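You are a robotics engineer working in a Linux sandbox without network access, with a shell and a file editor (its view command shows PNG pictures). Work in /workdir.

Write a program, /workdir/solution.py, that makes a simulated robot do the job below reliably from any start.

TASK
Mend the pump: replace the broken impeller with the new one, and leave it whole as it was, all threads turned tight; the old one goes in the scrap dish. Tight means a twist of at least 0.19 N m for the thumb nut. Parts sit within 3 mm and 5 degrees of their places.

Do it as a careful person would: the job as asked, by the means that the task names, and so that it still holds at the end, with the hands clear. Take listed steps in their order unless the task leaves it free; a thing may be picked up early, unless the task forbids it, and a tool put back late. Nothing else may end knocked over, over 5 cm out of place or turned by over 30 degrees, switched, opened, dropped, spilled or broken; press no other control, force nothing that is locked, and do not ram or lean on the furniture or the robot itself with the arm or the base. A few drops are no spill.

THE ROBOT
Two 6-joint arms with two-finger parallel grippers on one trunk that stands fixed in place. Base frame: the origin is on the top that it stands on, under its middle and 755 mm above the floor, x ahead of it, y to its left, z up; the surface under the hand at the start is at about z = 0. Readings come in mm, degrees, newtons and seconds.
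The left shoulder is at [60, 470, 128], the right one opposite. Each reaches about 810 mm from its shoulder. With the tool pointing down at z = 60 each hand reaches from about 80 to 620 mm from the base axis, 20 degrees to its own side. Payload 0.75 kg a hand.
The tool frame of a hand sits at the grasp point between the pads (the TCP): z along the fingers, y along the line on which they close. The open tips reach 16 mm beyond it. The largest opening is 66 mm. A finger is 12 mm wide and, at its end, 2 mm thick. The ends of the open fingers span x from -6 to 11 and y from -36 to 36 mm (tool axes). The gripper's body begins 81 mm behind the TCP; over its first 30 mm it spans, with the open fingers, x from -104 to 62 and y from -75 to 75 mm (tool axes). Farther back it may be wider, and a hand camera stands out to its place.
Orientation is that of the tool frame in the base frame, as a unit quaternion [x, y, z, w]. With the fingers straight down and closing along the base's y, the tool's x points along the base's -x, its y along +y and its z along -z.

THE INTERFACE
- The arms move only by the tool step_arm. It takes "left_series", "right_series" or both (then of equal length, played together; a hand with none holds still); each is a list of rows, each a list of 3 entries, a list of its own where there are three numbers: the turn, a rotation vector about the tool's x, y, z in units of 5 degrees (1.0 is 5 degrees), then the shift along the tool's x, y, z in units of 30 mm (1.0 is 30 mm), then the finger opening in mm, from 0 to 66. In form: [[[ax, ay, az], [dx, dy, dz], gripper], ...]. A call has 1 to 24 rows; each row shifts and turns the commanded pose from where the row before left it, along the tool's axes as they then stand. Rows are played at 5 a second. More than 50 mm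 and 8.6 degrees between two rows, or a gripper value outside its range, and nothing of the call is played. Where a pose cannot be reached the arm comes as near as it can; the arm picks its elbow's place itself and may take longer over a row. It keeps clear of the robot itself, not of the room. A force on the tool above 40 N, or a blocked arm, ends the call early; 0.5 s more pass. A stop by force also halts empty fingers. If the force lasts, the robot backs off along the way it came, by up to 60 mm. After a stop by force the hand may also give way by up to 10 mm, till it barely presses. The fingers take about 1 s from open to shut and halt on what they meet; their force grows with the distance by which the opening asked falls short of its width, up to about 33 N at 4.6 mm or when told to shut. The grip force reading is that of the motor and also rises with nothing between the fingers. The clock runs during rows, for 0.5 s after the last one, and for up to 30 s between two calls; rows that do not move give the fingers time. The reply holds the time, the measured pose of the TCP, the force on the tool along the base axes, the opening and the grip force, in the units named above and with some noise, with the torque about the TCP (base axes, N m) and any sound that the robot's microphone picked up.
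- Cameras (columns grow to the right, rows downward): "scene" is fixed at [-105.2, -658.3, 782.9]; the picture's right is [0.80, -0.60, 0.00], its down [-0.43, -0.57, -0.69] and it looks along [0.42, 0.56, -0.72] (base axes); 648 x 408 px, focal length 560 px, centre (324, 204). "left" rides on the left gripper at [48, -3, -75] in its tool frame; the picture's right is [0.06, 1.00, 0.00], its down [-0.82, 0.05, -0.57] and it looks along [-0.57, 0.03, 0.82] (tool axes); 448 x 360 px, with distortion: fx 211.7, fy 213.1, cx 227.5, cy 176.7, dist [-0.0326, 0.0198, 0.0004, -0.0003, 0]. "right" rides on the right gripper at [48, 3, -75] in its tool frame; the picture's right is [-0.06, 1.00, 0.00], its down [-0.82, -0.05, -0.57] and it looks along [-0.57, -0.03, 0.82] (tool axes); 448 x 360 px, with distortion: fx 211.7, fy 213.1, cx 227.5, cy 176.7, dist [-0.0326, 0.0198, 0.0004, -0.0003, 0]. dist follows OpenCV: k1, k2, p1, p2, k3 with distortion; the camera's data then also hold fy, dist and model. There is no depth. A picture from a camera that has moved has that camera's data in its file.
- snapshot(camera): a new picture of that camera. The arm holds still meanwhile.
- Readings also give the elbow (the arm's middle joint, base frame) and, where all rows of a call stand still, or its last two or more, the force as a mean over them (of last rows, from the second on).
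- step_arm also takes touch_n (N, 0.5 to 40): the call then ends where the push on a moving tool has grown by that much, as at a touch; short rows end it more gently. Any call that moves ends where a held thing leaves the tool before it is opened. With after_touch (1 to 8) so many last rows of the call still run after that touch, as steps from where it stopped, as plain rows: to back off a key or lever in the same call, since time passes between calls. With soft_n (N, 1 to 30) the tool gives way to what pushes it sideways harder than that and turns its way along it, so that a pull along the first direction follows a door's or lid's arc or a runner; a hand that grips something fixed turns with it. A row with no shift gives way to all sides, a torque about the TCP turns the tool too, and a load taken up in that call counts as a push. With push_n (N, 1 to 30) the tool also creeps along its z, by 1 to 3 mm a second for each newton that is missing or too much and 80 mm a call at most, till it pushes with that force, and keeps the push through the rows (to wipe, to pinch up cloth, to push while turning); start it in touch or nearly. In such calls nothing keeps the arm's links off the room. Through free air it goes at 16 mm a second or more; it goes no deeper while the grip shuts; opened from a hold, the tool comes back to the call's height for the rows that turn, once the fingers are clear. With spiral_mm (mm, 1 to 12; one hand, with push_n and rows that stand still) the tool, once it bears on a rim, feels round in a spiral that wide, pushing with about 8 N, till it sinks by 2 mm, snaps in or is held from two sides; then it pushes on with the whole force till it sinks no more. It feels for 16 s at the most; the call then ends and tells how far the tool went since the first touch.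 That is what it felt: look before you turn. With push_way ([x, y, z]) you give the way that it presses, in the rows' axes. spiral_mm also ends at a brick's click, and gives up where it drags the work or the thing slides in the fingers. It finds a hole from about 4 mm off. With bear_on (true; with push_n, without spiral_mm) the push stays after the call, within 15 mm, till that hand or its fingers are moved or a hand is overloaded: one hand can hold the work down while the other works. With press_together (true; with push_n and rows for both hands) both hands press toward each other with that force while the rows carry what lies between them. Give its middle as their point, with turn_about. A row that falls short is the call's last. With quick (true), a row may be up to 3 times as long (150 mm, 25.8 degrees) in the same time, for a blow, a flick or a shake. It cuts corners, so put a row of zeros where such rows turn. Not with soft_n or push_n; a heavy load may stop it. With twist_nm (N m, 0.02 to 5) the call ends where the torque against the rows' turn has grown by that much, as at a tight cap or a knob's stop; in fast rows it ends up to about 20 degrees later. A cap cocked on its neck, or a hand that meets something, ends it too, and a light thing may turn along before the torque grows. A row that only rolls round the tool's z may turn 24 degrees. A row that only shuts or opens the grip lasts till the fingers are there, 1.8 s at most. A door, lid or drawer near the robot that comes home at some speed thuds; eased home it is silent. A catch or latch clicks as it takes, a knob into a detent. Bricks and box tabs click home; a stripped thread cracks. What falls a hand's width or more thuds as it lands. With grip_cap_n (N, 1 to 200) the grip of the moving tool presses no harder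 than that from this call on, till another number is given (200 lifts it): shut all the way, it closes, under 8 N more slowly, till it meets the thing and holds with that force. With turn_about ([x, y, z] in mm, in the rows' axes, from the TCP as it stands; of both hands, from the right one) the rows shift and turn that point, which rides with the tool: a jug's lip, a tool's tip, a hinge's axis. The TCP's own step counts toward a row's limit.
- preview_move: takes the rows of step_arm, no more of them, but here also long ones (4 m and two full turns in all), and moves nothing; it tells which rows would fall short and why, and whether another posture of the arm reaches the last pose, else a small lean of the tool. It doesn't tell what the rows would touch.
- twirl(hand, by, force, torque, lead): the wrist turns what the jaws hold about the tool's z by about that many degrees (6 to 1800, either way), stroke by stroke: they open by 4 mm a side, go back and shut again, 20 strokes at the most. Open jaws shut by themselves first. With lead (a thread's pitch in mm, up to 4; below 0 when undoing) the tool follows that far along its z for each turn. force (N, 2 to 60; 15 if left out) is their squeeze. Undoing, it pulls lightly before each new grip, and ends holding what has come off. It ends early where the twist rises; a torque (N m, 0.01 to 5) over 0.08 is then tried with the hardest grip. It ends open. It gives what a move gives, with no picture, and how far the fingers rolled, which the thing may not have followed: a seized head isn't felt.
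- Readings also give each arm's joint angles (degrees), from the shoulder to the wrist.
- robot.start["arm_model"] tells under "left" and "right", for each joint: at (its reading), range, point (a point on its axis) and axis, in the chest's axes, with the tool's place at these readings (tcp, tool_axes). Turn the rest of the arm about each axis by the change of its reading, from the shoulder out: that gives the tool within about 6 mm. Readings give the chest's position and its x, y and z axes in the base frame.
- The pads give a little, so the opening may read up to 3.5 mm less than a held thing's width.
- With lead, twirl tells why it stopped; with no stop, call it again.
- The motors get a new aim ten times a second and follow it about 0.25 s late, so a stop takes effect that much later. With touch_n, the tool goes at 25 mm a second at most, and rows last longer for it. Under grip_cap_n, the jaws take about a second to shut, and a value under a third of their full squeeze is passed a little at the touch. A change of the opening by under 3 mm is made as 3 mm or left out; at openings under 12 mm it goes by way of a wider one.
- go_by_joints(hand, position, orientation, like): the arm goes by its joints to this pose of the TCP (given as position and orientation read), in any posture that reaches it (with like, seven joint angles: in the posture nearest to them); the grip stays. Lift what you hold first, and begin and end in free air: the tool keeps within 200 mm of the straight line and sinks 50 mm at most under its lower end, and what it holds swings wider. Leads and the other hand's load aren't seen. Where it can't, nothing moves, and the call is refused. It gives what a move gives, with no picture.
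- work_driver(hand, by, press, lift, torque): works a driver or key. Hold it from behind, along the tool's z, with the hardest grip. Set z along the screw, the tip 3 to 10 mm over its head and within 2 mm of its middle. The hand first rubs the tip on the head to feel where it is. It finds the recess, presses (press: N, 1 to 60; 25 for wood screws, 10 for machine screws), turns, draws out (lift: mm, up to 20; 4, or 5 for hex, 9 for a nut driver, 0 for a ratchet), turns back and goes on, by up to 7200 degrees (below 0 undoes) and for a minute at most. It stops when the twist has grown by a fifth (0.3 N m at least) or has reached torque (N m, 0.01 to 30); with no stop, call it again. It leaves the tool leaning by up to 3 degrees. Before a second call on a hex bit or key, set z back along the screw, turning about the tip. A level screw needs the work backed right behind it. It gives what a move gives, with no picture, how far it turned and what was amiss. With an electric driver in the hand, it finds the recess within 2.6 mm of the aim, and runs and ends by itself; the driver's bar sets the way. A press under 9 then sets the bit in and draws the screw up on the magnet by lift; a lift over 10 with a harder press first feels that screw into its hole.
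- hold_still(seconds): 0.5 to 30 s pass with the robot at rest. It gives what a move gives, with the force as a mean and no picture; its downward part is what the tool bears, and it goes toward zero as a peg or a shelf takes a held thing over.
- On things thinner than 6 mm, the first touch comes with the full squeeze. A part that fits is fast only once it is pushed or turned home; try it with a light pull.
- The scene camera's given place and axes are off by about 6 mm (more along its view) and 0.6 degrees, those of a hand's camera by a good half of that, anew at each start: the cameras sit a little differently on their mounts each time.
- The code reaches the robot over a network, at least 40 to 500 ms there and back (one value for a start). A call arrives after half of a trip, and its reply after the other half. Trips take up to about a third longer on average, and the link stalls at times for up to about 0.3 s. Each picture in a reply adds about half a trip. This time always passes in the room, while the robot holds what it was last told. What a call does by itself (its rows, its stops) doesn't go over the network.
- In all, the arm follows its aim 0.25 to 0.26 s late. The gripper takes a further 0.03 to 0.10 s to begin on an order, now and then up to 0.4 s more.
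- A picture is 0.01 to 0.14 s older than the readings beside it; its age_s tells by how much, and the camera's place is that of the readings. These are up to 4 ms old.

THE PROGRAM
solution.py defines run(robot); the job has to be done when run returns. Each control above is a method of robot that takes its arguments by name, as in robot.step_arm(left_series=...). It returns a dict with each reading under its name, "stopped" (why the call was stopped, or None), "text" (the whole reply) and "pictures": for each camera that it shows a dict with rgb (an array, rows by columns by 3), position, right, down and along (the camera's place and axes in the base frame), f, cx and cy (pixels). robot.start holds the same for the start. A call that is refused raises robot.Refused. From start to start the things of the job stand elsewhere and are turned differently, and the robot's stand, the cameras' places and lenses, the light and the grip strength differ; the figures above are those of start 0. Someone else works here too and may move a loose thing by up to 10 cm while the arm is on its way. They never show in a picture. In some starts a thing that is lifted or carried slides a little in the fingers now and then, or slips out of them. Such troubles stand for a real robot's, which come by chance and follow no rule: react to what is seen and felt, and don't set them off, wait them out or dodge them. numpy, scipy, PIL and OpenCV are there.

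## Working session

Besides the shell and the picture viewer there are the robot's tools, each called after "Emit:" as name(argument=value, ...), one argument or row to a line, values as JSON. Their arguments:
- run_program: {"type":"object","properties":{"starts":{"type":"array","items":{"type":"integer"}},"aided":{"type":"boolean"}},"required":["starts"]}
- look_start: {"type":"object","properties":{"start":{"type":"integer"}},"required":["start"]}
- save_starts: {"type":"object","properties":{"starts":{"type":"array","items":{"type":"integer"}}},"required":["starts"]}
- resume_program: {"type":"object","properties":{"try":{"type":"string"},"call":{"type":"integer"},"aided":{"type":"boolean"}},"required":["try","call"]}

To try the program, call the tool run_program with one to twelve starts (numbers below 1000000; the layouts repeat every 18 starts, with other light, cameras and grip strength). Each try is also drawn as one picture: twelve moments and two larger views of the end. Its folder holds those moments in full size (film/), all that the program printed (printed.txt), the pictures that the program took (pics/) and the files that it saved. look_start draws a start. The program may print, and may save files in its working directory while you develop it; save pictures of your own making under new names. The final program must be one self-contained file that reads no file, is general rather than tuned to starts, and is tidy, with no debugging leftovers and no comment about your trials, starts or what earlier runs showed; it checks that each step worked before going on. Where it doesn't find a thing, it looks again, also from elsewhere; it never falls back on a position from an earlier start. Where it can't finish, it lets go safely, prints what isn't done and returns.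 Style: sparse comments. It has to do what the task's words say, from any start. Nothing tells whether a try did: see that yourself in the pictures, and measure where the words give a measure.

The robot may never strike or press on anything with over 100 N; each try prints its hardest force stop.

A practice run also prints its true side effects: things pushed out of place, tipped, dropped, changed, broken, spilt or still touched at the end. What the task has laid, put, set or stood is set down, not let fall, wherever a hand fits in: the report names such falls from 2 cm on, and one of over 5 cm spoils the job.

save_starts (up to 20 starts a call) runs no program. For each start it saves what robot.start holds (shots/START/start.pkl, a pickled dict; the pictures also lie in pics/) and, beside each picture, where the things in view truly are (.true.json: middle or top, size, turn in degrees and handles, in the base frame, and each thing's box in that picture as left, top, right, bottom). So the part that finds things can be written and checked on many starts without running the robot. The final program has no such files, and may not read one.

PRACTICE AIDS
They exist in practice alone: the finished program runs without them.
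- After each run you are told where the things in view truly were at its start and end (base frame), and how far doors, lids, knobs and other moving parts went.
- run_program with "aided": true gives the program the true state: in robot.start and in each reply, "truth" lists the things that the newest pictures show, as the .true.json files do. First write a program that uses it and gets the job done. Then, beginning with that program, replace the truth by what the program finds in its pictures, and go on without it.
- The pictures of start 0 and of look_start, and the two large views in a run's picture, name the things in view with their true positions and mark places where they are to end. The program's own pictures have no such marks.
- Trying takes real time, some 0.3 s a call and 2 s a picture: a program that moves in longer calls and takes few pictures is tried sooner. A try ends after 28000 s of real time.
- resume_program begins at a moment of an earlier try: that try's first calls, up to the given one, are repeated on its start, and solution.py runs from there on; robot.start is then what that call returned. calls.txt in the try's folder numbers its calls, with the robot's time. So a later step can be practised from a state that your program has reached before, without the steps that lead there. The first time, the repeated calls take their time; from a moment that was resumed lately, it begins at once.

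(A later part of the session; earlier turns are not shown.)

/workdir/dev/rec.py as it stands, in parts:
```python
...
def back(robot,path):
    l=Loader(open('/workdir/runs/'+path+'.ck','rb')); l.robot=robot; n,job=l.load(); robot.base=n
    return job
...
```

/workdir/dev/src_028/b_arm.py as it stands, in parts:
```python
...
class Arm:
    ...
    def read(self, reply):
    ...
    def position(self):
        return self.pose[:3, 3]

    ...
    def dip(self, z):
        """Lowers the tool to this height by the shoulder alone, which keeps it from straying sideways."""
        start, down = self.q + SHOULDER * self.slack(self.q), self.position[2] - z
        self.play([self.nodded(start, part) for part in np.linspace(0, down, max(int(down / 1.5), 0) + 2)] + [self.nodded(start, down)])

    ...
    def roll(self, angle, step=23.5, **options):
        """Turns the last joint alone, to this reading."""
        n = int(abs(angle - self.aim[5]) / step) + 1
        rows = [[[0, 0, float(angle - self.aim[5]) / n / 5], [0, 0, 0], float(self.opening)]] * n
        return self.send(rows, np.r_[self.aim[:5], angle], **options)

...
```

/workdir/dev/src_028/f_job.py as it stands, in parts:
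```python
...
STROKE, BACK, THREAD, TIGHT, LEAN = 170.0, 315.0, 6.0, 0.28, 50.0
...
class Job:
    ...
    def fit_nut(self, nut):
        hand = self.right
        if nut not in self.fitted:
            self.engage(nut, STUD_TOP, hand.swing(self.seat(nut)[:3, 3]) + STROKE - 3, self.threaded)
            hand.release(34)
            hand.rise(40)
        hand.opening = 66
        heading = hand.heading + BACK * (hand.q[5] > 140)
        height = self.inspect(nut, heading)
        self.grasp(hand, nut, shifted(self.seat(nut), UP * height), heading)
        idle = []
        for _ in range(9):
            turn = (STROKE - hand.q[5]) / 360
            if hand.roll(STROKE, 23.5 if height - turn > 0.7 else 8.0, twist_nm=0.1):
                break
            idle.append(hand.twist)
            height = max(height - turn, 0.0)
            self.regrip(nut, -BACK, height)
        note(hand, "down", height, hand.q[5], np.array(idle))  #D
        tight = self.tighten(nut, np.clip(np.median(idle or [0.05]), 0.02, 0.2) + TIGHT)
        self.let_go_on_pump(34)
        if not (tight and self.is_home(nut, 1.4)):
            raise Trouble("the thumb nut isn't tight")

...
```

```bash
cd /workdir/dev; cat src/e_hand.py src/d_parts.py; cat rec.py main1.py sm.sh; cat t48.py
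```

```text
CELL = 5.0
CELLS = grid((300, -150), 600, CELL)
EMPTY, FLATS, PINCH = 7.0, 22.85, np.array([3.5, 0.0, 12.0])


def cells_from(pose):
    return np.linalg.norm(CELLS[..., :2] - pose[:2, 3], axis=-1)


def largest_patch(mask):
    labels, count = ndimage.label(ndimage.binary_fill_holes(mask))
    return (labels == ndimage.sum(mask, labels, np.arange(count + 1)).argmax()) & (labels > 0)


@cache
def envelope(opening):
    """Points of the fingers and the gripper's body, in the tool's frame."""
    body = np.mgrid[-108:67:6, -84:85:6, -186:-77:18].reshape(3, -1).T
    points = [body[np.abs(body[:, :2]).min(1) <= 42]]
    for z in range(17, -80, -6):
        back, front, thick = (np.interp(z, (-81, -30, 17), sizes) for sizes in ((-40, -19, -2), (30, 18, 9), (42, 23, 3)))
        points.append(list(product(np.linspace(back, front, 5), np.outer((-1, 1), opening / 2 + np.linspace(0, thick, 4)).flat, [z])))
    return np.vstack(points)


def clash(T, opening, relief):
    """How deep the hand at this pose dips into a map of heights."""
    points = apply(T, envelope(opening))
    heights = ndimage.map_coordinates(relief, ((points - CELLS[0, 0])[:, :2] / CELL).T, order=1, mode="nearest")
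    return max(0.0, (heights - points[:, 2]).max())


def pinch_pose(point, heading, lean):
    return hand_pose(point, heading, lean) @ frame(-PINCH)


def drawn_back(T):
    return shifted(T @ frame(-UP * 45), UP * 10)


class Hand(Arm):
    """An arm with its camera and its load; it calibrates itself on what it sees."""

    def __init__(self, robot, side):
        super().__init__(robot, side)
        self.stated_mount = inv(self.nominal(self.q)) @ View(robot.start["pictures"][side]).stated
        self.mount = self.likely_mount = self.stated_mount
        self.mount_spread, self.sightings = np.array([4, 4, 6, 0.4, 0.4, 0.4]), []
        self.load, self.held, self.lost = None, None, None
        self.floor, self.far_edge = None, None

    def send(self, rows, aim, **options):
        stopped = super().send(rows, aim, **options)
        if self.load and self.width < EMPTY:
            self.lost, self.load = self.load, None
            raise Trouble(f"the {self.lost.name} slipped out")
        return stopped

    def load_solids(self):
        return placed(self.load.solids, self.pose @ self.held) if self.load else []

    def grip_pose(self, part, pose, heading):
        ahead, height = part.grip
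        return hand_pose(pose[:3, 3] + polar(ahead, heading) + UP * height, heading)

    def take(self, part, pose, anyhow=False):
        """Shuts on a part that lies at this pose; the pads centre it and set it square."""
        if part.period < 90 and upright(pose):
            pose = frame(pose[:3, 3], rz(self.heading - part.phase))
        held, opening = inv(self.pose) @ pose, self.opening
        self.grip(0)
        if part not in NUTS or np.abs(held[:3, 3] - [0, 0, 22]).max() > 2: note(self, "take", part.name, held[:3, 3])  #D
        if not (self.width > EMPTY if anyhow else -3 < self.width - part.width < 4):
            self.grip(opening)
            return False
        square = rot(np.degrees(np.cross(held[:3, 2], held[:3, 2] * [1, 0, 1])))
        self.load, self.held = part, frame(held[:3, 3] * [1, 0, 1], square @ held[:3, :3])
        return True

    def take_flats(self, nut, pose):
        """Shuts on a nut's flats; a grip on its corners is wider, and would let it roll aside."""
        for turn in (15, 15, 22.5, 15, 15):
            if not self.take(nut, pose):
                return False
            if self.width < FLATS:
                return True
            note(self, "corners")  #D
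            self.release(32)
            self.roll(self.q[5] - np.copysign(turn, self.q[5]))
        return self.take(nut, pose)

    def centre(self, nut):
        """Grips a nut anew across the first grip, which brings it onto the wrist's axis."""
        pose = self.pose @ self.held
        self.release(nut.opening)
        self.roll(self.q[5] - np.copysign(90, self.q[5]))
        if not self.take_flats(nut, pose):
            raise Trouble("the thumb nut couldn't be gripped again")

    def release(self, opening):
        self.load = None
        self.relax()
        self.grip(opening)

    def check_load(self, view, around):
        """Measures where the load sits between the fingers."""
        part, tool = self.load, self.actual(view.q)
        yaw = 3.0 if part.period >= 90 else 0.01
        spread = (0.05, 0.5, 1) if part in NUTS else (1, 0.5, 0.1)
        fit = Fit([view], part.solids, tool @ self.held, (*spread, 0.1, 0.3, yaw), around, reaches=(4, 3, 2, 2))
        free = max((Fit([view], part.solids, tool @ self.held @ frame(R=rz(turn)), (4, 1, 4, 1, 5, yaw), around)
                    for turn in ((0, -6, 6) if part is HOUSING else [0])), key=lambda fit: fit.count)
        note(self, "in hand", part.name, *[x for f in (fit, free) for x in (round(f.count), f.score, gap(inv(tool) @ f.pose, self.held).round(1))])  #D
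        if free.count > 1.2 * fit.count:
            fit = free
        if fit.score > 0.4:
            self.held = inv(tool) @ fit.pose

    def look(self):
        view = View(self.robot.snapshot(camera=self.side)["pictures"][self.side])
        q = self.solve(view.stated @ inv(self.stated_mount), self.q, self.nominal)
        view.q, view.width = self.q if q is None else q, self.width
        return self.locate(view)

    def locate(self, view):
        view.pose = self.actual(view.q) @ self.mount
        view.hide_fingers(self.mount, view.width)
        return view

    def fit_mount(self, views):
        """Refines where the camera sits from the fingers' outline, if that is clear and agrees with the rest."""
        x = np.zeros(6)
        for reach in (6, 4, 3, 2):
            marks = []
            for view in views:
                mount = self.mount @ nudge(x)
                points, normals = finger_outline(view, mount)
                colours = np.ones(len(points), int)
                found, weight = view.find_edges(view.pixels(apply(inv(mount), points)), normals, BLACK * colours, WHITE * colours, reach)
                marks.append((view, points, normals, found, np.sqrt(weight) * view.inside(found)))

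            def misses(x):
                back = inv(self.mount @ nudge(x))
                return np.concatenate([((view.pixels(apply(back, points)) - found) * normals).sum(1) * weight
                                       for view, points, normals, found, weight in marks] + [x / [2, 2, 2, 0.15, 0.15, 0.15]])

            x = least_squares(misses, x, loss="cauchy", f_scale=reach / 4).x
        note(self, "fingers", np.mean(np.abs(misses(x)) < 1), x, gap(self.mount, self.stated_mount))  #D
        if np.mean(np.abs(misses(x)) < 1) > 0.8 and np.linalg.norm(x[:3]) < 5:
            self.likely_mount, self.mount_spread = self.mount @ nudge(x), np.array([1, 1, 0.5, 0.3, 0.3, 0.3])

    def map_floor(self, views, landmark):
        """Marks how far each cell lies inside (or, under 0, outside) the bare table and the tray."""
        table = np.array([self.locate(view).plan(TABLE, CELLS) for view in views])
        tray = np.array([view.plan(TRAY, CELLS, 16) for view in views])
        self.floor = {}
        for colour, bare in ((TABLE, (table > 0.5).any(0)), (TRAY, np.nansum(tray, 0) > 0.5 * np.isfinite(tray).sum(0))):
            bare = ndimage.binary_opening(ndimage.binary_closing(bare), iterations=3)
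            bare = largest_patch(bare & (CELLS[..., 0] > 100)) if colour == TRAY else bare
            self.floor[colour] = CELL * (ndimage.distance_transform_edt(bare) - ndimage.distance_transform_edt(~bare))
        self.far_edge = np.max(CELLS[self.floor[TRAY] > 0, 0] + 10, initial=landmark[0, 3] + 70)

    def on_floor(self, pose):
        cell = np.unravel_index(cells_from(pose).argmin(), CELLS.shape[:2])
        return max(inside[cell] for inside in self.floor.values()) > -20

    def sight(self, view, fit, centre):
        """Keeps a sighting of the fixed landmark."""
        about = np.eye(6)
        about[:3, 3:] = np.radians(np.cross(np.eye(3), -np.asarray(centre, float)))
        covariance = about @ np.linalg.inv(fit.information + 1e-3 * np.eye(6)) @ about.T
        covariance += np.diag([0.15, 0.15, 0.15, 0.05, 0.05, 0.05]) ** 2
        whiten = np.linalg.cholesky(np.linalg.inv(covariance)).T
        self.sightings.append((view.q, inv(view.pose) @ fit.pose @ frame(centre), frame(centre), whiten))

    def calibrate(self, landmark, level):
        """Fits the arm's errors, the camera's mount and the landmark's place to the sightings."""
        def unpack(x):
            return x[:11], self.likely_mount @ nudge(x[11:17]), frame((x[17], x[18], level), rz(x[19]))

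        def misses(x):
            errors, mount, place = unpack(x)
            out = [errors / [2, 1.5, 1.5, 4, 4, 4, 8, 8, 1.5, 0.5, 0.5], x[11:17] / self.mount_spread]
            for q, seen, centre, whiten in self.sightings:
                out.append(whiten @ gap(inv(place @ centre) @ self.actual(q, errors) @ mount @ seen, np.eye(4)))
            return np.concatenate(out)

        x = np.r_[self.errors, gap(inv(self.likely_mount) @ self.mount, np.eye(4)), landmark[:2, 3], bearing(landmark[:2, 0])]
        result = least_squares(misses, x, loss="soft_l1", f_scale=2.0, max_nfev=15)
        self.errors, self.mount, landmark = unpack(result.x)
        self.residual = result.fun  #D
        return landmark
STUD_ANGLES = (0, 115, -115)
STUDS = [polar(52, angle) for angle in STUD_ANGLES]
FLANGE_Z, SHAFT_TOP, STUD_TOP, PUMP_TOP, TRAY_Z, DISH_Z = 56.0, 84.0, 103.0, 124.0, 6.0, 4.0


def spots(colour, radius, z, weight, count=6, centre=np.zeros(3)):
    """Marks on a circle where a colour is (or, with a weight under 0, is not) to be seen."""
    return [(colour, centre + polar(radius, 360 * (k + 0.5) / count) + UP * z, weight / count) for k in range(count)]


@dataclass(eq=False)
class Part:
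    """A part's shape (mm, from the middle of its foot), its seat in the pump and how it is gripped."""
    name: str
    solids: list
    marks: list
    seat: np.ndarray
    radius: float
    height: float
    grip: tuple
    width: float
    opening: float
    period: float = 0.0
    phase: float = 0.0
    waist: float = 0.0
    rests: tuple = (0,)
    steady: float = 25.0
    evidence: float = 13.0

    @property
    def colour(self):
        return self.solids[0].colour

    @property
    def span(self):
        return min(2 * self.radius + 14, 66)

    def attitudes(self, yaw):
        """The ways in which it can come to rest."""
        level = [rz(yaw + turn) @ rot((0, slant, 0)) for slant in (0, 180) for turn in range(0, 90, 10 if self.period == 90 else 90)]
        return level + [rz(turn) @ rot((0, slant, 0)) @ rz(45) for slant in self.rests[1:-1] for turn in range(0, 360, 15)]

    def waist_height(self, R):
        """How high the waist is when the part rests in this attitude."""
        return max(s.size * np.hypot(*R[:2, 2]) + (self.waist - z) * R[2, 2] for s in self.solids if s.round for z in (s.low, s.high))


def impeller(colour):
    vanes = [Solid((21, 1.2), 2.7, 16.5, colour, "ts", frame(R=rz(angle))) for angle in (0, 90)]
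    return [Solid(21, 0, 2.7, colour, "t"), Solid(7, 2.7, 20, colour), Solid(3.4, -0.01, 20.01, HOLE, "tb")] + vanes


def housing():
    outlet = frame((0, 0, 20.5), rot((0, -90, 0)))
    solids = [Solid(32, 0, 40, WHITE, "tbs"), Solid(15, 40, 68, WHITE, "t"), Solid(16.2, 40, 63, WHITE),
              Solid(11, 67.99, 68.01, HOLE, "t"), Solid(10.5, 20, 53, WHITE, "s", outlet), Solid(11.7, 53, 64, WHITE, "", outlet)]
    for angle, stud in zip(STUD_ANGLES, STUDS):
        solids += [Solid(9, 2, 40, WHITE, "ts", frame(stud)), Solid((10, 2), 4, 36, WHITE, "", frame(0.7 * stud, rz(angle)))]
    return solids


MOTOR = [Solid((68, 75), 0, 6, PLATE, "t"), Solid(63, 50, FLANGE_Z, BLACK, "tbs"), Solid(45, 6, 50, BLACK),
         Solid((21, 36), 6, 44, YELLOW, at=frame((-41, 0, 0))), Solid(27.5, FLANGE_Z, 58.6, RED, "tb")]
MOTOR += [Solid(3, FLANGE_Z, STUD_TOP - 7, BLACK, at=frame(stud)) for stud in STUDS]
MOTOR += [Solid(3, STUD_TOP - 7, STUD_TOP, STEEL, "s", frame(stud)) for stud in STUDS]

DISH = [Solid((65, 5), 0, 30, RED, at=frame((0, y, 0))) for y in (-45, 45)]
DISH += [Solid((5, 50), 0, 30, RED, at=frame((x, 0, 0))) for x in (-60, 60)]

HOUSING = Part("housing", housing(),
               spots(WHITE, 24, 40, 2, 10) + spots(WHITE, 13, 68, 1) + spots(WHITE, 44, 40, -1.5, 6)
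               + spots(WHITE, 4, 30, 0.5, 3, polar(52, 180)) + sum((spots(WHITE, 6, 40, 0.7, 4, stud) for stud in STUDS), []),
               frame(UP * FLANGE_Z), radius=64, height=68, grip=(2.5, 66), width=29, opening=50, period=360, waist=54)
NUTS = [Part("thumb nut", [Solid(12.6, 5.6, 16, BRASS, "tb"), Solid(8, 0, 5.6, BRASS), Solid(3.35, -0.01, 16.01, HOLE, "tb")],
             spots(BRASS, 8, 16, 1, 8) + spots(BRASS, 21, 16, -0.6, 8),
             frame(stud + UP * 96), radius=13, height=16, grip=(0, 22), width=22, opening=36, period=45, phase=22.5,
             waist=10.8, rests=(0, 50, 90, 180)) for stud in STUDS]
CAP = Part("shaft cap", [Solid(8, 0, 12.7, BLUE, "tbs"), Solid(6.7, 12.7, 14, BLUE, "t"), Solid(3.2, -0.01, 8, HOLE)],
           spots(BLUE, 4, 14, 1) + spots(BLUE, 15, 14, -0.6, 8),
           frame(UP * 76), radius=8, height=14, grip=(2.5, 19), width=15, opening=30, waist=7, rests=(0, 90, 180))
OLD = Part("broken impeller", impeller(TAN), spots(TAN, 14, 5, 1, 12) + spots(TAN, 29, 5, -0.8, 12),
           frame(UP * FLANGE_Z), radius=21, height=20, grip=(2.5, 23.5), width=15, opening=36, period=90, phase=45,
           waist=1.4, rests=(0, 112, 129, 180), steady=45, evidence=30)
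NEW = Part("new impeller", impeller(WHITE), spots(WHITE, 14, 5, 1, 12) + spots(WHITE, 30, 5, -0.8, 12),
           frame(UP * FLANGE_Z), radius=21, height=20, grip=(2.5, 23), width=40, opening=56, period=90,
           waist=1.4, rests=(0, 112, 180), steady=45, evidence=30)


def pump_solids(fitted):
    return MOTOR + [solid.moved(part.seat) for part in fitted for solid in part.solids if solid.round or part is HOUSING]


def pump_marks(fitted):
    marks = spots(BLACK, 45, FLANGE_Z, 1.5, 6)
    marks += [(WHITE, np.array([x, y, 6.0]), 0.2) for x in (-61, 61) for y in (-68, 68)]
    if HOUSING not in fitted:
        return marks + spots(RED, 26, 59, 4, 16) + spots(RED, 15, 59, -2) + spots(RED, 38, 59, -2)
    for part in (HOUSING, *NUTS):
        if part in fitted:
            marks += [(colour, apply(part.seat, point), weight) for colour, point, weight in part.marks
                      if part is not HOUSING or np.hypot(*point[:2]) < 45 or point[2] < 40]
    return marks


def align_vanes(view, pose):
    """Turns an impeller's pose to where its vanes show as ridges."""
    angles = np.arange(0.0, 360.0, 1.5)
    turns = np.array([rz(angle) for angle in angles])
    strips = np.array([[[r, side, 16.5] for r in np.arange(9.0, 19.0)] for side in (-2.2, 0.0, 2.2)])
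    pixels = view.project(apply(pose, np.einsum("aij,skj->aski", turns, strips)))
    before, on, after = np.moveaxis(tone(view.sample(pixels))[..., 0], 1, 0)
    ridge = np.clip(on - np.maximum(before, after), 0, 0.05) * view.shows(pixels[:, 1])
    score = ndimage.gaussian_filter1d(ridge.sum(1).reshape(4, -1).sum(0), 2, mode="wrap")
    return pose @ frame(R=rz(wrap(angles[score.argmax()], 90)))


def find_housing(views, near):
    """The housing's pose near a place, at whatever height and slant it has come to rest, or None."""
    points, weights = (np.array([mark[k] for mark in HOUSING.marks]) for k in (1, 2))

    def unpack(x):
        R = rot(x[..., 3:] * [1, 1, 0]) @ rot(x[..., 3:] * UP)
        return x[..., :3] - R[..., 2] * HOUSING.height / 2, R

    def mismatch(x):
        foot, R = unpack(x.T)
        seen = [view.plan(WHITE, points @ R.transpose(0, 2, 1) + foot[:, None]) for view in views]
        return -np.nan_to_num(seen, nan=0.4).mean(0) @ weights

    for seed, slant in enumerate((5, 50, 50, 110, 110)):
        bounds = [*(near[:2, None] + [-45, 45]), (30, 140), (-slant, slant), (-slant, slant), (-190, 190)]
        x = differential_evolution(mismatch, bounds, maxiter=150, popsize=60, seed=seed, polish=False, updating="deferred", vectorized=True).x
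        fit = Fit(views, HOUSING.solids, frame(*unpack(x)), np.full(6, 15), reaches=(10, 7, 5, 3, 2, 2))
        if fit.score > 0.6:
            return fit.pose
    return None


def recognise(views, part, places, attitudes, axis=np.zeros(3)):
    """Ranks attitudes by how well the part's edges run along the pictures' grain, and by a likely axis."""
    ranked, middle = [], places.mean(0)
    for R in attitudes:
        waist, scores = middle + UP * part.waist_height(R), np.zeros(len(places))
        pose = frame(waist - part.waist * R[:, 2], R)
        for view in views:
            solids = placed(part.solids, inv(view.pose) @ pose)
            points, tangents = map(np.vstack, zip(*[s.outline((1 if s.colour == HOLE else 2) / view.focal[0], "tbs")
                                                    for s in solids if s.high - s.low > 2]))
            keep = (cast(solids, points / points[:, 2:])[0] > points[:, 2] - 0.3) & view.shows(view.pixels(points))
            normals = view.normals(points[keep], tangents[keep]) @ [1, 1j]
            pixels = view.pixels(points[keep]) + (view.project(waist + places - middle) - view.project(waist))[:, None]
            x, y = np.moveaxis(np.clip(pixels.round(), 0, view.size - 1).astype(int), -1, 0)
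            scores += (view.grain[y, x] @ normals.conj() ** 2).real - 0.2 * len(normals)
        ranked.append((float(scores.max()) / len(views) + 7 * (R[:, 2] @ axis > 0.8), shifted(pose, places[scores.argmax()] - middle)))
    return sorted(ranked, key=lambda entry: -entry[0])
import re, pickle, traceback, time, builtins
np.set_printoptions(precision=2, suppress=True, linewidth=300, legacy='1.25')
class Rec:
    def __init__(s, robot):
        s._r=robot; s.start=robot.start; s.Refused=robot.Refused; s.log=[('start',{},dict(robot.start))]; s.base=0
    def __getattr__(s,name):
        f=getattr(s._r,name)
        def g(**kw):
            r=f(**kw); s.log.append((name,kw,dict(r))); return r
        return g
    def dump(s):
        pickle.dump(s.log,open('rec.pkl','wb'))
    def n(s): return s.base+len(s.log)-1
def log(*a):
    open('log.txt','a').write(re.sub(r' +',' ',' '.join(str(x) for x in a)).replace('[ ','[').replace(' ]',']').replace('-0. ','0 ').replace('0. ','0 ')+'\n')
def note(h,*a):
    log(h.robot.n(),round(h.reply['time']),h.side[0],*[round(x,2) if isinstance(x,float) else x for x in a],f'|Fz {h.force[2]:.0f} Tz {h.torque[2]} w {h.width}')
def words(h):
    return ' | '.join(l for l in h.reply['text'].split('\n') if l and not l.startswith(('left_','right_','chest','time')))[:300]
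def things(h,names=('nut','motor','housing','cap','impeller'),scene=False):
    if 'truth' not in h.robot.start: return ''
    r=h.robot.snapshot(camera='scene' if scene else h.side)
    return '; '.join([' '.join(str(x) for x in (t['name'].split()[-1][:3],*[round(c) for c in t['centre']],round(t['yaw']),t['tilt'])) for t in r['truth'] if 'centre' in t and any(n in t['name'] for n in names)])
class Keeper(pickle.Pickler):
    def persistent_id(s,o):
        if isinstance(o,Rec): return 'robot'
        if isinstance(o,Part): return [k for k,p in enumerate([OLD,NEW,CAP,HOUSING,*NUTS]) if p is o][0]
        if isinstance(o,type) and o.__name__ in ('Job','Hand','View'): return o.__name__
class Loader(pickle.Unpickler):
    def persistent_load(s,k):
        return s.robot if k=='robot' else [OLD,NEW,CAP,HOUSING,*NUTS][k] if isinstance(k,int) else globals()[k]
def keep(job,k):
    robot=job.right.robot
    Keeper(open(f'{k}.ck','wb')).dump((robot.n(),job)); log('=== CHECKPOINT',k,'call',robot.n(),'time',max(job.right.reply['time'],job.left.reply['time']),job.steps()[k][0] if k<len(job.steps()) else 'end')
def back(robot,path):
    l=Loader(open('/workdir/runs/'+path+'.ck','rb')); l.robot=robot; n,job=l.load(); robot.base=n
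    return job
def rank(R):
    seen=[];out=[]
    for sc,P in R:
        r=round(tilt(P)); y=round(bearing(P[:2,2 if r%180 else 0]))
        if not any(r==r2 and (abs(wrap(y-y2))<60 or r%180==0) for y2,r2 in seen): seen.append((y,r)); out.append(f'{sc:.0f}:{r}/{y}')
    return ' '.join(out[:3])+f' at {R[0][1][:3,3].round(1)}'
def run(robot):
    robot=Rec(robot)
    try:
        job=back(robot,FROM) if FROM else Job(robot); first=int(FROM.split('/')[1]) if FROM else 0
        for k,(name,step) in enumerate(job.steps()):
            if first<=k<UPTO:
                keep(job,k)
                if not attempt(job,step,4): log('GAVE UP',name); break
        else:
            keep(job,min(UPTO,k+1)); log('DONE')
        attempt(job,job.withdraw,3); log('tally',np.bincount(job.right.tally))
    except Exception:
        log(traceback.format_exc()); print('failed')
    finally:
        robot.dump()
#!/bin/bash
# summary of a batch
cd /workdir; for r in runs/$1_*; do echo "${r#runs/}: $(grep -E 'DONE|GAVE UP|Traceback' $r/log.txt | tr '\n' ' ') $(grep -c 'started.*False' $r/log.txt) missed; $(grep -E 'TROUBLE' $r/log.txt | cut -d'|' -f1 | sed -E 's/ [0-9]+ r TROUBLE the//; s/thumb //' | cut -c1-50 | tr '\n' ';')"; done
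from lib import *
run,a,b,c=sys.argv[1],int(sys.argv[2]),int(sys.argv[3]),sys.argv[4]
L=rec(run); J=job(run+'/'+c); h=J.right; h.read(L[a][2]) if 'right_position' in L[a][2] else 0
for i in range(a,b):
    n,kw,r=L[i]
    if 'right_position' not in r or 'left_series' in kw: continue
    q0=h.q; h.read(r); S=kw.get('right_series',[[0,0,0]])
    print(i,len(S),'o',S[-1][2],'p',h.position.round(1),'q5',round(h.q[5]),'w',h.width,'F',h.force.round(),'tw',round(h.twist,2),(r['stopped'] or '')[30:70])
```

```bash
cd /workdir; ls runs | tail -14; for s in 208 206; do echo == $s; awk '/CHECKPOINT 12/,0' runs/028_$s/log.txt | grep -E "CHECK|follow|pump|started|down|twists|STOP|TROUBLE" | cut -c1-150 | head -75; done
```

```text
027_start126
027_start127
028_start200
028_start201
028_start202
028_start203
028_start204
028_start205
028_start206
028_start207
028_start208
028_start209
028_start210
028_start211
== 208
== 206awk: fatal: cannot open file `runs/028_208/log.txt' for reading: No such file or directory
awk: fatal: cannot open file `runs/028_206/log.txt' for reading: No such file or directory
```

```bash
cd /workdir; for s in 208; do echo == $s; awk '/CHECKPOINT 12/,0' runs/028_start$s/log.txt | grep -E "CHECK|follow|pump|started|down|twists|STOP|TROUBLE" | cut -c1-150 | head -90; done; cat dev/lib.py
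```

```text
== 208
=== CHECKPOINT 12 call 524 time 926.9 turn a thumb nut tight
548 970 r pump 253 0.89 [0.19 -0.03 -0.51 0.09 -0.01 -0.16] |Fz -6 Tz 0.01 w 22.1
558 986 r started 1.55 False |Fz -9 Tz 0.04 w 22.1
562 994 r pump 259 0.92 [1.18 -2.08 0.16 0.35 -0.03 0.63] |Fz 4 Tz 0.07 w 22.1
571 1009 r started -0.59 True |Fz -18 Tz 0.03 w 22.1
578 1025 r pump 422 0.87 [0.63 0.2 0.71 0.05 0.14 -0.29] |Fz 3 Tz -0.06 w 65.9
587 1042 r follow 243 0.84 [0.68 -0.74 -0.31] [-0.45 0.06 27.67] |Fz -5 Tz 0.02 w 34.0
593 1054 r follow 228 0.82 [0.35 -1.48 -0.03] [0.22 -0.12 28.59] |Fz -4 Tz 0.0 w 34.0
602 1069 r follow 231 0.82 [0.06 -0.34 0.05] [0.59 0.13 26.69] |Fz -4 Tz 0.01 w 34.0
612 1084 r follow 230 0.81 [0.3 -0.27 -0.03] [0.31 0.03 26.06] |Fz -3 Tz 0.04 w 34.0
619 1097 r follow 234 0.82 [-0.11 -0.06 0.1] [1.02 0.45 24.6] |Fz -6 Tz -0.03 w 34.0
630 1120 r follow 231 0.8 [-0.11 -1.36 -0.04] [-0.05 0.33 23.27] |Fz -5 Tz 0.01 w 34.0
635 1135 r STOP stopped in row 10 (right hand): the torque grew by the amount asked; the commanded pose is |Fz -0 Tz -0.42 w 22.1
635 1135 r down 0.67 105.37 [0.02 0.06 0.06 0.04 0.05 0.01] |Fz -0 Tz -0.42 w 22.1
638 1138 r twists 0.32 [0.21 0.47 0.5] |Fz 1 Tz 0.5 w 22.1
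644 1144 r pump 351 0.82 [-0.53 -0.72 0.05 -0.03 -0.37 -0.6] |Fz -0 Tz 0.07 w 65.9
=== CHECKPOINT 13 call 644 time 1144.0 turn a thumb nut tight
662 1181 r pump 295 0.93 [0.27 -0.08 -0.29 0.11 0.1 0.07] |Fz -4 Tz -0.03 w 22.1
675 1201 r started 0.08 False |Fz -8 Tz 0.02 w 22.1
679 1209 r pump 296 0.87 [-0.86 -1.15 -0.05 -0.02 -0.03 -0.19] |Fz 2 Tz -0.02 w 22.1
689 1233 r TROUBLE the thumb nut doesn't go on |Fz -11 Tz 0.01 w 36.2
710 1272 r pump 284 0.89 [0.26 -0.06 0.15 0.03 0.05 -0.] |Fz -6 Tz -0.01 w 22.1
719 1288 r started -2.17 True |Fz -18 Tz 0.02 w 22.1
726 1304 r pump 379 0.81 [-0.95 -1.4 0.19 -0.01 -0.11 0.17] |Fz -4 Tz -0.05 w 65.9
734 1317 r follow 217 0.91 [-0.8 -0.19 0.04] [0.55 0.48 26.4] |Fz -4 Tz -0.01 w 34.0
741 1330 r follow 213 0.9 [-1.3 -0.16 0.04] [0.85 0.17 25.71] |Fz -6 Tz 0.03 w 34.0
748 1342 r follow 209 0.88 [-2.73 -0.17 -0.08] [1.14 0.04 27.44] |Fz -5 Tz -0.04 w 34.0
756 1356 r follow 208 0.84 [-3.57 0.25 0.17] [0.97 -0.27 25.97] |Fz -4 Tz 0.02 w 34.0
764 1376 r follow 208 0.89 [-1.73 -0.92 -0.07] [1.1 0.62 24.45] |Fz -5 Tz -0.03 w 34.0
770 1393 r STOP stopped in row 10 (right hand): the torque grew by the amount asked; the commanded pose is |Fz 0 Tz -0.29 w 22.1
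770 1393 r down 0.35 107.83 [0.02 0.04 0.03 0.1 0.1] |Fz 0 Tz -0.29 w 22.1
773 1396 r twists 0.32 [0.31 0.33 0.44] |Fz 2 Tz 0.44 w 22.1
779 1402 r pump 425 0.83 [-1.79 -0.86 -0.44 -0.01 0.19 0.35] |Fz 5 Tz -0.1 w 65.9
=== CHECKPOINT 14 call 779 time 1402.2 turn a thumb nut tight
798 1440 r pump 317 0.94 [-0.19 -0.35 0.05 0.08 0.1 0.15] |Fz -6 Tz -0.03 w 22.1
806 1452 r STOP stopped in row 2 (right hand): the force on the tool passed its limit at 40 N (the reading |Fz -4 Tz -0.04 w 22.1
809 1454 r started -1.05 False |Fz -10 Tz 0.02 w 22.1
814 1461 r pump 312 0.94 [0.11 -0.79 0.13 -0.01 0 -0.74] |Fz -6 Tz 0.05 w 22.1
826 1480 r started -2.23 True |Fz -19 Tz 0.06 w 22.1
833 1496 r pump 438 0.87 [-2.03 -3.37 -0.04 0.2 -0.05 0.58] |Fz -4 Tz -0.07 w 65.9
844 1514 r follow 201 0.89 [-1.42 -1.25 0.73] [1.3 0.29 24.85] |Fz 1 Tz 0.0 w 34.0
854 1532 r follow 201 0.88 [-1.2 -0.95 -0.15] [1.1 1.37 24.67] |Fz 0 Tz -0.03 w 34.0
862 1545 r follow 199 0.88 [-1.3 -0.84 -0.] [1.45 0.73 24.34] |Fz 1 Tz -0.04 w 34.0
872 1561 r follow 201 0.87 [-0.82 -0.57 0.04] [1.51 1.54 23.47] |Fz 2 Tz 0.0 w 34.0
881 1576 r follow 208 0.9 [-0.23 -0.25 -0.16] [1.41 1.07 22.17] |Fz 1 Tz -0.02 w 34.0
892 1602 r follow 206 0.9 [-0.42 -0.11 0.31] [1.24 1.68 20.89] |Fz 2 Tz 0.0 w 34.0
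899 1615 r STOP stopped in row 6 (right hand): the torque grew by the amount asked; the commanded pose is |Fz 1 Tz -0.25 w 22.1
899 1615 r down 0.0 -105.4 [0.09 0.04 0.01 0.04 0.02 0.07] |Fz 1 Tz -0.25 w 22.1
902 1618 r twists 0.32 [0.24 0.38 0.37] |Fz -0 Tz 0.38 w 22.1
908 1624 r pump 428 0.93 [-0.13 -0.21 -0.63 0.26 -0.08 -0.32] |Fz -6 Tz -0.01 w 65.9
=== CHECKPOINT 15 call 908 time 1623.9 check the work
910 1626 r pump 495 0.95 [0.19 0.06 -0.22 -0.15 0.09 0.12] |Fz -3 Tz 0.02 w 65.9
912 1628 r pump 494 0.96 [-0.07 -0.31 0.1 -0.01 0 0.02] |Fz -6 Tz 0.03 w 65.9
914 1630 r pump 429 0.92 [-0.03 0.46 -0.15 0.21 -0.17 -0.17] |Fz 3 Tz -0.04 w 65.9
=== CHECKPOINT 16 call 925 time 1653.4 end
import glob,pickle,sys,os
for f in sorted(glob.glob('/workdir/dev/src/[a-y]_*.py')): exec(compile(open(f).read(),f,'exec'))
from PIL import Image
np.set_printoptions(precision=2, suppress=True, linewidth=200)
class Fake:
    def __init__(s,start): s.start=start
def rec(run): return pickle.load(open(glob.glob(f'/workdir/runs/{run}*/rec.pkl')[0],'rb'))
def viewat(h,L,i):
    j=i
    while h.side+'_position' not in L[j][2]: j-=1
    h.read(L[j][2]); h.robot.snapshot=lambda camera: L[i][2]
    return h.look()
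def up(v,scale=3,gamma=1.0): return cv2.resize((255*(v.rgb/255)**gamma).astype(np.uint8),None,fx=scale,fy=scale,interpolation=cv2.INTER_CUBIC)
def dots(im,u,scale=3,col=(0,255,0)):
    for x,y in (np.asarray(u).reshape(-1,2)+0.5)*scale-0.5:
        if abs(x)<1e4 and abs(y)<1e4: cv2.circle(im,(int(round(x)),int(round(y))),1,col,-1)
    return im
def showfit(f,v,scale=3,im=None):
    im=up(v,scale) if im is None else im; k=0
    for view,P,n,found,w in f.marks:
        g=f.good[k:k+len(P)]>.3; k+=len(P)
        if view is v:
            u=v.project(apply(f.pose,P)); dots(im,u[g],scale); dots(im,u[~g],scale,(255,0,255))
    return im
def showmodel(v,solids,scale=3,im=None,col=(0,255,0)):
    im=up(v,scale) if im is None else im
    S=placed(solids,inv(v.pose))
    for s in S:
        s2=Solid(s.size,s.low,s.high,s.colour,'tbs',s.at); P,_=s2.outline(3/212,"tbs")
        P=P[cast(S,P/P[:,2:])[0]>P[:,2]-.5]; dots(im,v.pixels(P),scale,col)
    return im
def crop(im,u,r,scale=3):
    x,y=(np.array(u)*scale).astype(int); r=int(r*scale); p=np.pad(im,((r,r),(r,r),(0,0)))
    x=np.clip(x,0,im.shape[1]);y=np.clip(y,0,im.shape[0])
    return p[y:y+2*r,x:x+2*r].copy()
def label(im,t): return cv2.putText(np.ascontiguousarray(im),str(t),(3,14),0,0.45,(0,255,255),1)
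def save(ims,f='a',cols=2):
    if not isinstance(ims,list): ims=[ims]
    h=max(i.shape[0] for i in ims);w=max(i.shape[1] for i in ims);cols=min(cols,len(ims))
    W=np.zeros((h*((len(ims)+cols-1)//cols),w*cols,3),np.uint8)
    for k,i in enumerate(ims): W[(k//cols)*h:(k//cols)*h+i.shape[0],(k%cols)*w:(k%cols)*w+i.shape[1]]=i
    Image.fromarray(W).save(f'/workdir/pics/{f}.png')
def ck(path):
    n,ds,more=pickle.load(open('/workdir/runs/'+path+'.ck','rb')); hs=[]
    for d in ds:
        h=Hand.__new__(Hand); h.__dict__.update(d); h.robot=Fake(None); hs.append(h)
    return hs,more
def snaps(L): return [i for i,x in enumerate(L) if x[0]=='snapshot']
def circle(vs,Ps,r,z,cin,cout,c=(0,0),reach=3,sel=None,fixz=False):
    """fit radius and height of a circle edge; sel(view,normal3d,eye)->mask"""
    for it in range(4):
        F=[]
        for v,P in zip(vs,Ps):
            a=np.linspace(0,2*np.pi,90,endpoint=False); n3=np.c_[np.cos(a),np.sin(a),0*a]; X=n3*r+[*c,z]
            u=v.project(apply(P,X)); nn=unit(v.project(apply(P,X+.1*n3))-u); t=unit(np.roll(u,1,0)-np.roll(u,-1,0)); n=t[:,::-1]*[1,-1]; n*=np.sign((n*nn).sum(1))[:,None]
            eye=apply(inv(P),v.pose[:3,3]); facing=((eye-X)*n3).sum(1)>0
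            f,w=v.find_edges(u,n,np.full(90,cin),np.full(90,cout),reach if it<2 else 2)
            w=w*v.shows(u)*({None:1,'near':facing,'far':~facing}[sel]); F.append((v,P,n3,n,f,w))
        res=lambda x: np.concatenate([((v.project(apply(P,n3*x[0]+[*c,x[1]]))-f)*n).sum(1)*w for v,P,n3,n,f,w in F]+[[(x[1]-z)*(100 if fixz else 0)]])
        s=least_squares(res,[r,z],loss='cauchy',f_scale=.4); r,z=s.x
    return np.round([r,z,np.abs(s.fun[s.fun!=0]).mean(),sum(f[5].sum() for f in F)],2)
exec(compile(open('/workdir/dev/rec.py').read().replace('def rec','def rec_'),'rec.py','exec'))
def note(*a): pass
def job(path): return back(Fake(None),path)
def job(path):
    J=back(Fake(None),path)
    for h in (J.right,J.left):
        if not hasattr(h,'far_edge'): h.far_edge=440
    return J
```

```bash
cd /workdir/dev; cat ed.py; python3 - <<'E'
import re
s=open('main1.py').read()
s=s.replace("""        job=back(robot,FROM) if FROM else Job(robot); first""","""        import glob
        now=lambda j: max(j.right.reply['time'],j.left.reply['time'])
        job=back(robot,min((p[14:-3] for p in glob.glob('/workdir/runs/'+FROM+'.ck')),key=lambda p: abs(now(back(robot,p))-robot.start['time']))) if FROM else Job(robot); first""")
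open('main1.py','w').write(s)
s=open('src/f_job.py').read()
s=s.replace("""            turn = (STROKE - hand.q[5]) / 360
            if hand.roll(""","""            turn = (STROKE - hand.q[5]) / 360
            hand.dip(hand.position[2] - 4)
            if hand.roll(""")
open('src/f_job.py','w').write(s)
E
./mk.sh 15 '028_start*/12'; grep -H "CHECKPOINT 12" ../runs/028_*/log.txt | cut -c9-70; ls ../runs/028_start208 | head -30
```

```text
def sub(f,*pairs):
    s=open('/workdir/dev/src/'+f).read()
    for a,b in zip(pairs[::2],pairs[1::2]):
        assert s.count(a)==1,(s.count(a),a)
        s=s.replace(a,b)
    open('/workdir/dev/src/'+f,'w').write(s)
def method(f,name,new):
    s=open('/workdir/dev/src/'+f).read(); a=s.index('    def '+name+'(')
    ends=[e for e in (s.find('\n\n    def ',a),s.find('\n\n    # ',a),s.find('\n\n    @',a),s.find('\n\n\n',a)) if e>0]
    b=min(ends)+1 if ends else len(s)
    if not new: b+=1
    open('/workdir/dev/src/'+f,'w').write(s[:a]+new+s[b:])
028_start200/log.txt:=== CHECKPOINT 12 call 495 time 852.0 tur
028_start201/log.txt:=== CHECKPOINT 12 call 507 time 895.2 tur
028_start202/log.txt:=== CHECKPOINT 12 call 513 time 872.7 tur
028_start203/log.txt:=== CHECKPOINT 12 call 531 time 865.2 tur
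028_start204/log.txt:=== CHECKPOINT 12 call 492 time 795.4 tur
028_start205/log.txt:=== CHECKPOINT 12 call 508 time 874.8 tur
028_start206/log.txt:=== CHECKPOINT 12 call 518 time 944.8 tur
028_start207/log.txt:=== CHECKPOINT 12 call 487 time 781.9 tur
028_start208/log.txt:=== CHECKPOINT 12 call 524 time 926.9 tur
028_start209/log.txt:=== CHECKPOINT 12 call 486 time 896.0 tur
028_start210/log.txt:=== CHECKPOINT 12 call 523 time 829.3 tur
028_start211/log.txt:=== CHECKPOINT 12 call 538 time 1073.2 tu
0.ck
1.ck
10.ck
11.ck
12.ck
13.ck
14.ck
15.ck
16.ck
2.ck
3.ck
4.ck
5.ck
6.ck
7.ck
8.ck
9.ck
calls.txt
film
film.png
log.txt
pics
printed.txt
rec.pkl
solution.py
```

Emit:
resume_program(
  try="028_start208",
  call=524,
)

```text
start 208: the program ran to its end; ended at 1565 s after 364 calls; force stops 0; side effects: none; picture: runs/029_start208/film.png
truly, at the start (base frame, mm): drain pump motor middle [334.0, -107.0, 52.0], turned -80.0 degrees; new impeller middle [243.0, 151.0, 16.0], turned 32.0 degrees; pump housing middle [332.0, -108.0, 90.0], turned -80.0 degrees; thumb nut middle [385.0, -98.0, 104.0], turned -80.0 degrees; thumb nut middle [304.0, -65.0, 104.0], turned -80.0 degrees; thumb nut middle [320.0, -157.0, 104.0], turned -80.0 degrees; pump scrap top [196.0, -339.0, 4.0], turned -71.0 degrees; scrap dish middle [196.0, -339.0, 15.0], turned -71.0 degrees; drain pump leaflet middle [545.0, -100.0, 133.0], turned -90.0 degrees; sparkling water jug middle [585.0, -460.0, 65.0], turned 0.0 degrees; juice jug middle [585.0, 260.0, 65.0], turned 0.0 degrees; large fountain tier middle [10.0, -140.0, 16.0], turned -81.0 degrees
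truly, at the end (base frame, mm): drain pump motor middle [324.0, -126.0, 52.0], turned -80.0 degrees; new impeller middle [324.0, -127.0, 66.0], turned -78.0 degrees; pump housing middle [322.0, -127.0, 90.0], turned -80.0 degrees; thumb nut middle [375.0, -117.0, 104.0], turned -73.0 degrees; thumb nut middle [293.0, -84.0, 104.0], turned 57.0 degrees; thumb nut middle [310.0, -177.0, 104.0], turned -38.0 degrees; broken impeller middle [197.0, -339.0, 14.0], turned -92.0 degrees; pump scrap top [196.0, -339.0, 4.0], turned -71.0 degrees; sparkling water jug middle [585.0, -460.0, 65.0], turned 0.0 degrees; scrap dish middle [196.0, -339.0, 15.0], turned -71.0 degrees; juice jug middle [585.0, 260.0, 65.0], turned 0.0 degrees; pump spares tray middle [275.0, 150.0, 8.0], turned -90.0 degrees
```

Emit:
resume_program(
  try="028_start206",
  call=518,
)

```text
start 206: the program ran to its end; ended at 1601 s after 345 calls; force stops 0; side effects: none; picture: runs/030_start206/film.png
truly, at the start (base frame, mm): drain pump motor middle [311.0, -109.0, 52.0], turned -131.0 degrees; new impeller middle [250.0, 99.0, 16.0], turned -12.0 degrees; pump housing middle [310.0, -108.0, 90.0], turned -131.0 degrees; thumb nut middle [350.0, -144.0, 104.0], turned -131.0 degrees; thumb nut middle [326.0, -59.0, 104.0], turned -131.0 degrees; thumb nut middle [263.0, -130.0, 104.0], turned -131.0 degrees; pump scrap top [218.0, -338.0, 4.0], turned -99.0 degrees; scrap dish middle [218.0, -338.0, 15.0], turned -99.0 degrees; juice jug middle [585.0, 260.0, 65.0], turned 0.0 degrees; sparkling water jug middle [585.0, -460.0, 65.0], turned 0.0 degrees; drain pump leaflet middle [545.0, -100.0, 133.0], turned -90.0 degrees
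truly, at the end (base frame, mm): drain pump motor middle [302.0, -116.0, 52.0], turned -130.0 degrees; pump housing middle [300.0, -115.0, 90.0], turned -130.0 degrees; thumb nut middle [342.0, -150.0, 104.0], turned 4.0 degrees; thumb nut middle [315.0, -66.0, 104.0], turned 14.0 degrees; thumb nut middle [255.0, -138.0, 104.0], turned -74.0 degrees; broken impeller middle [222.0, -336.0, 14.0], turned 175.0 degrees; pump scrap top [218.0, -338.0, 4.0], turned -99.0 degrees; sparkling water jug middle [585.0, -460.0, 65.0], turned 0.0 degrees; scrap dish middle [218.0, -338.0, 15.0], turned -99.0 degrees; juice jug middle [585.0, 260.0, 65.0], turned 0.0 degrees; pump spares tray middle [275.0, 150.0, 8.0], turned -90.0 degrees
```

```bash
cd /workdir; for r in 029_start208 030_start206; do echo == $r; cat runs/$r/log.txt | grep -E "CHECK|follow|pump|started|down|twists|STOP|TROUBLE" | cut -d'|' -f1 | cut -c1-120 | head -70; done
```

```text
== 029_start208
=== CHECKPOINT 12 call 524 time 926.9 turn a thumb nut tight
542 963 r pump 257 0.87 [0.32 -0.23 -0.44 0.09 0 -0.16] 
558 986 r started 1.0 False 
562 994 r pump 260 0.9 [0.53 -1.66 0.21 0.3 -0.03 -0.18] 
573 1012 r started -2.66 True 
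580 1028 r pump 420 0.87 [-0.52 -0.79 0.47 0 0.23 -0.19] 
590 1044 r follow 235 0.8 [0.39 -0.26 -0.19] [-0.77 0.33 26.86] 
598 1058 r follow 236 0.79 [-0.1 0.03 -0.] [-0.28 0.81 26.86] 
607 1074 r follow 230 0.8 [0.23 -0.3 0.05] [0.18 0.5 23.74] 
618 1091 r follow 234 0.79 [-0.04 0.06 -0.27] [-0.39 1.32 26.33] 
628 1108 r follow 232 0.8 [0.18 -0.6 0.11] [-0.75 0.46 24.05] 
637 1124 r follow 238 0.81 [0.09 0.21 -0.04] [-0.56 1.08 23.89] 
645 1139 r STOP stopped in row 9 (right hand): the torque grew by the amount asked; the commanded pose is 
645 1139 r down 0.91 -81.66 [0.05 0.08 0.07 0.05 0.07 0.09] 
650 1144 r twists 0.35 [0.3 0.33 0.31 0.35 0.36] 
656 1150 r pump 420 0.91 [-0.26 -0.06 -0.33 0.39 -0.31 -0.34] 
=== CHECKPOINT 13 call 656 time 1149.6 turn a thumb nut tight
674 1184 r pump 298 0.93 [0.1 -0.18 -0.11 -0.23 -0.13 0.16] 
682 1198 r started -2.14 True 
689 1214 r pump 376 0.81 [-0.51 -1.52 0.03 -0.03 0.05 0.38] 
705 1237 r follow 214 0.89 [0.2 0.05 0.47] [0.35 0.66 26.87] 
713 1252 r follow 209 0.89 [-0.15 0.2 0.02] [0.5 0.57 26.56] 
723 1269 r follow 212 0.9 [0.02 -0.16 -0.06] [0.19 0.46 25.87] 
730 1282 r follow 206 0.89 [-0.1 -0.1 0.25] [0.51 0.77 24.64] 
738 1296 r follow 209 0.9 [-0.22 -0.26 -0.11] [0.62 1.04 23.85] 
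745 1319 r STOP stopped in row 11 (right hand): the torque grew by the amount asked; the commanded pose is 
745 1319 r down 1.29 115.19 [0.02 0.03 0.05 0.04 -0.02] 
748 1321 r follow 191 0.74 [0.32 0.33 -0.22] [0.39 0.49 23.13] 
753 1327 r twists 0.31 [0.18 0.39 0.38] 
759 1333 r pump 437 0.9 [-0.14 -0.08 -0.26 0.19 -0.04 0.3] 
=== CHECKPOINT 14 call 759 time 1333.3 turn a thumb nut tight
777 1368 r pump 313 0.95 [-0.04 0.12 0.31 0 0.03 0.04] 
786 1384 r started -0.01 False 
790 1392 r pump 324 0.95 [-0.05 -1.14 -0.13 -0.01 0 -0.42] 
798 1406 r started -2.34 True 
805 1422 r pump 436 0.88 [-2.3 -3.78 -0.22 0.15 0.08 0.2] 
817 1441 r follow 202 0.88 [0.65 0.05 1.31] [0.21 0.06 26.64] 
824 1454 r follow 203 0.86 [-0.33 0.06 -0.21] [0.74 1.62 25.99] 
835 1471 r follow 194 0.84 [-0.05 0.07 0.1] [0.95 0.54 25.22] 
845 1488 r follow 186 0.84 [0.07 -0.14 0.08] [0.42 0.38 24.19] 
856 1506 r follow 191 0.88 [-0.11 -0.1 -0.15] [-0.01 0.1 23.81] 
864 1528 r follow 184 0.82 [0.1 0.09 -0.1] [0.27 0.83 22.52] 
872 1542 r STOP stopped in row 4 (right hand): the torque grew by the amount asked; the commanded pose is 
872 1542 r down 0.41 -123.26 [0.04 0.04 0.06 0.06 0.09 0.07] 
878 1548 r twists 0.34 [0.19 0.2 0.28 0.27 0.37 0.4] 
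884 1554 r pump 423 0.93 [-0.4 0.1 -0.78 0.28 -0.28 -0.] 
=== CHECKPOINT 15 call 884 time 1554.0 check the work
== 030_start206
=== CHECKPOINT 12 call 518 time 944.8 turn a thumb nut tight
537 983 r pump 272 0.91 [-0.02 0 0.5 -0.11 0.24 0.09] 
546 999 r started -4.32 True 
553 1015 r pump 427 0.88 [-0.6 -1.02 -0.52 0.25 -0.15 -1.08] 
563 1031 r follow 196 0.86 [0.26 -1.03 0.17] [0.68 -1.11 24.3] 
570 1044 r follow 194 0.83 [-0.18 -0.96 -0.21] [0.55 -1.04 25.] 
580 1069 r follow 198 0.86 [0.17 0.13 0.03] [0.39 -0.87 23.48] 
590 1093 r follow 197 0.87 [-0.17 -0.42 0.11] [0.47 -0.66 21.96] 
601 1118 r follow 198 0.86 [-0.09 0 0.02] [0.97 -0.45 23.36] 
607 1137 r STOP stopped in row 11 (right hand): the torque grew by the amount asked; the commanded pose is 
607 1137 r down 0.0 115.13 [0.09 0.06 0.04 0.03 0.09] 
610 1139 r follow 255 0.92 [0.06 0.4 0.11] [2.02 -0.95 22.54] 
620 1151 r twists 0.34 [0.24 0.31 0.34 0.4] 
626 1158 r pump 412 0.95 [0.24 0.48 0.2 0.27 -0.13 -0.05] 
=== CHECKPOINT 13 call 626 time 1157.9 turn a thumb nut tight
643 1192 r pump 290 0.91 [0.22 -0.3 -0.28 -0.42 0.15 0.15] 
659 1215 r started -2.26 True 
666 1232 r pump 420 0.87 [-1.28 0.57 0.16 0.09 -0.01 0.22] 
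676 1247 r follow 226 0.84 [0.71 -0.19 -0.07] [0.93 -1.1 25.68] 
686 1266 r follow 226 0.83 [0.1 -0.05 -0.11] [0.33 -0.85 23.6] 
697 1286 r follow 229 0.83 [-0.38 0.16 0.06] [1.62 -0.3 26.66] 
707 1310 r follow 231 0.83 [0.24 0.08 0.19] [0.48 -0.98 21.87] 
717 1332 r follow 230 0.82 [-0.25 0.09 -0.03] [0.53 -0.57 22.71] 
726 1352 r STOP stopped in row 10 (right hand): the torque grew by the amount asked; the commanded pose is 
726 1352 r down 0.0 112.16 [0.08 0.04 0.06 0.05 0.1] 
729 1355 r follow 318 0.86 [0.12 -0.14 -0.51] [1.73 0.27 21.73] 
740 1368 r twists 0.34 [0.34 0.33 0.31 0.31 0.37] 
746 1376 r pump 446 0.93 [-0.21 0.2 0.13 0.61 -0.11 0.32] 
=== CHECKPOINT 14 call 746 time 1375.8 turn a thumb nut tight
763 1410 r pump 328 0.94 [0.11 -0.2 -0.03 -0.44 0.22 -0.15] 
775 1429 r started -1.98 True 
782 1445 r pump 471 0.87 [-1.93 -2.48 0.1 0.12 0.07 1.] 
791 1461 r follow 261 0.82 [-0.11 -0.45 -0.27] [0.79 -0.76 26.18] 
799 1478 r follow 256 0.79 [-0.11 0.14 -0.05] [1.31 0.12 25.74] 
808 1495 r follow 253 0.81 [0.21 0.14 0.18] [1.12 -0.12 23.98] 
819 1516 r follow 248 0.8 [-0.23 -0.02 0.1] [0.94 0.1 23.98] 
829 1540 r follow 241 0.79 [0.11 0.01 -0.13] [1.03 -0.7 22.5] 
839 1563 r follow 246 0.79 [-0.16 0.22 0.23] [1.61 -0.22 22.39] 
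847 1577 r STOP stopped in row 4 (right hand): the torque grew by the amount asked; the commanded pose is 
847 1577 r down 0.0 -121.73 [0.09 0.1 0.07 0.04 0.07 0.07] 
853 1583 r twists 0.35 [0.24 0.2 0.31 0.3 0.37 0.37] 
859 1590 r pump 516 0.95 [0.06 0.24 -0.62 -0.01 0.14 -0.23] 
=== CHECKPOINT 15 call 859 time 1589.5 check the work
```

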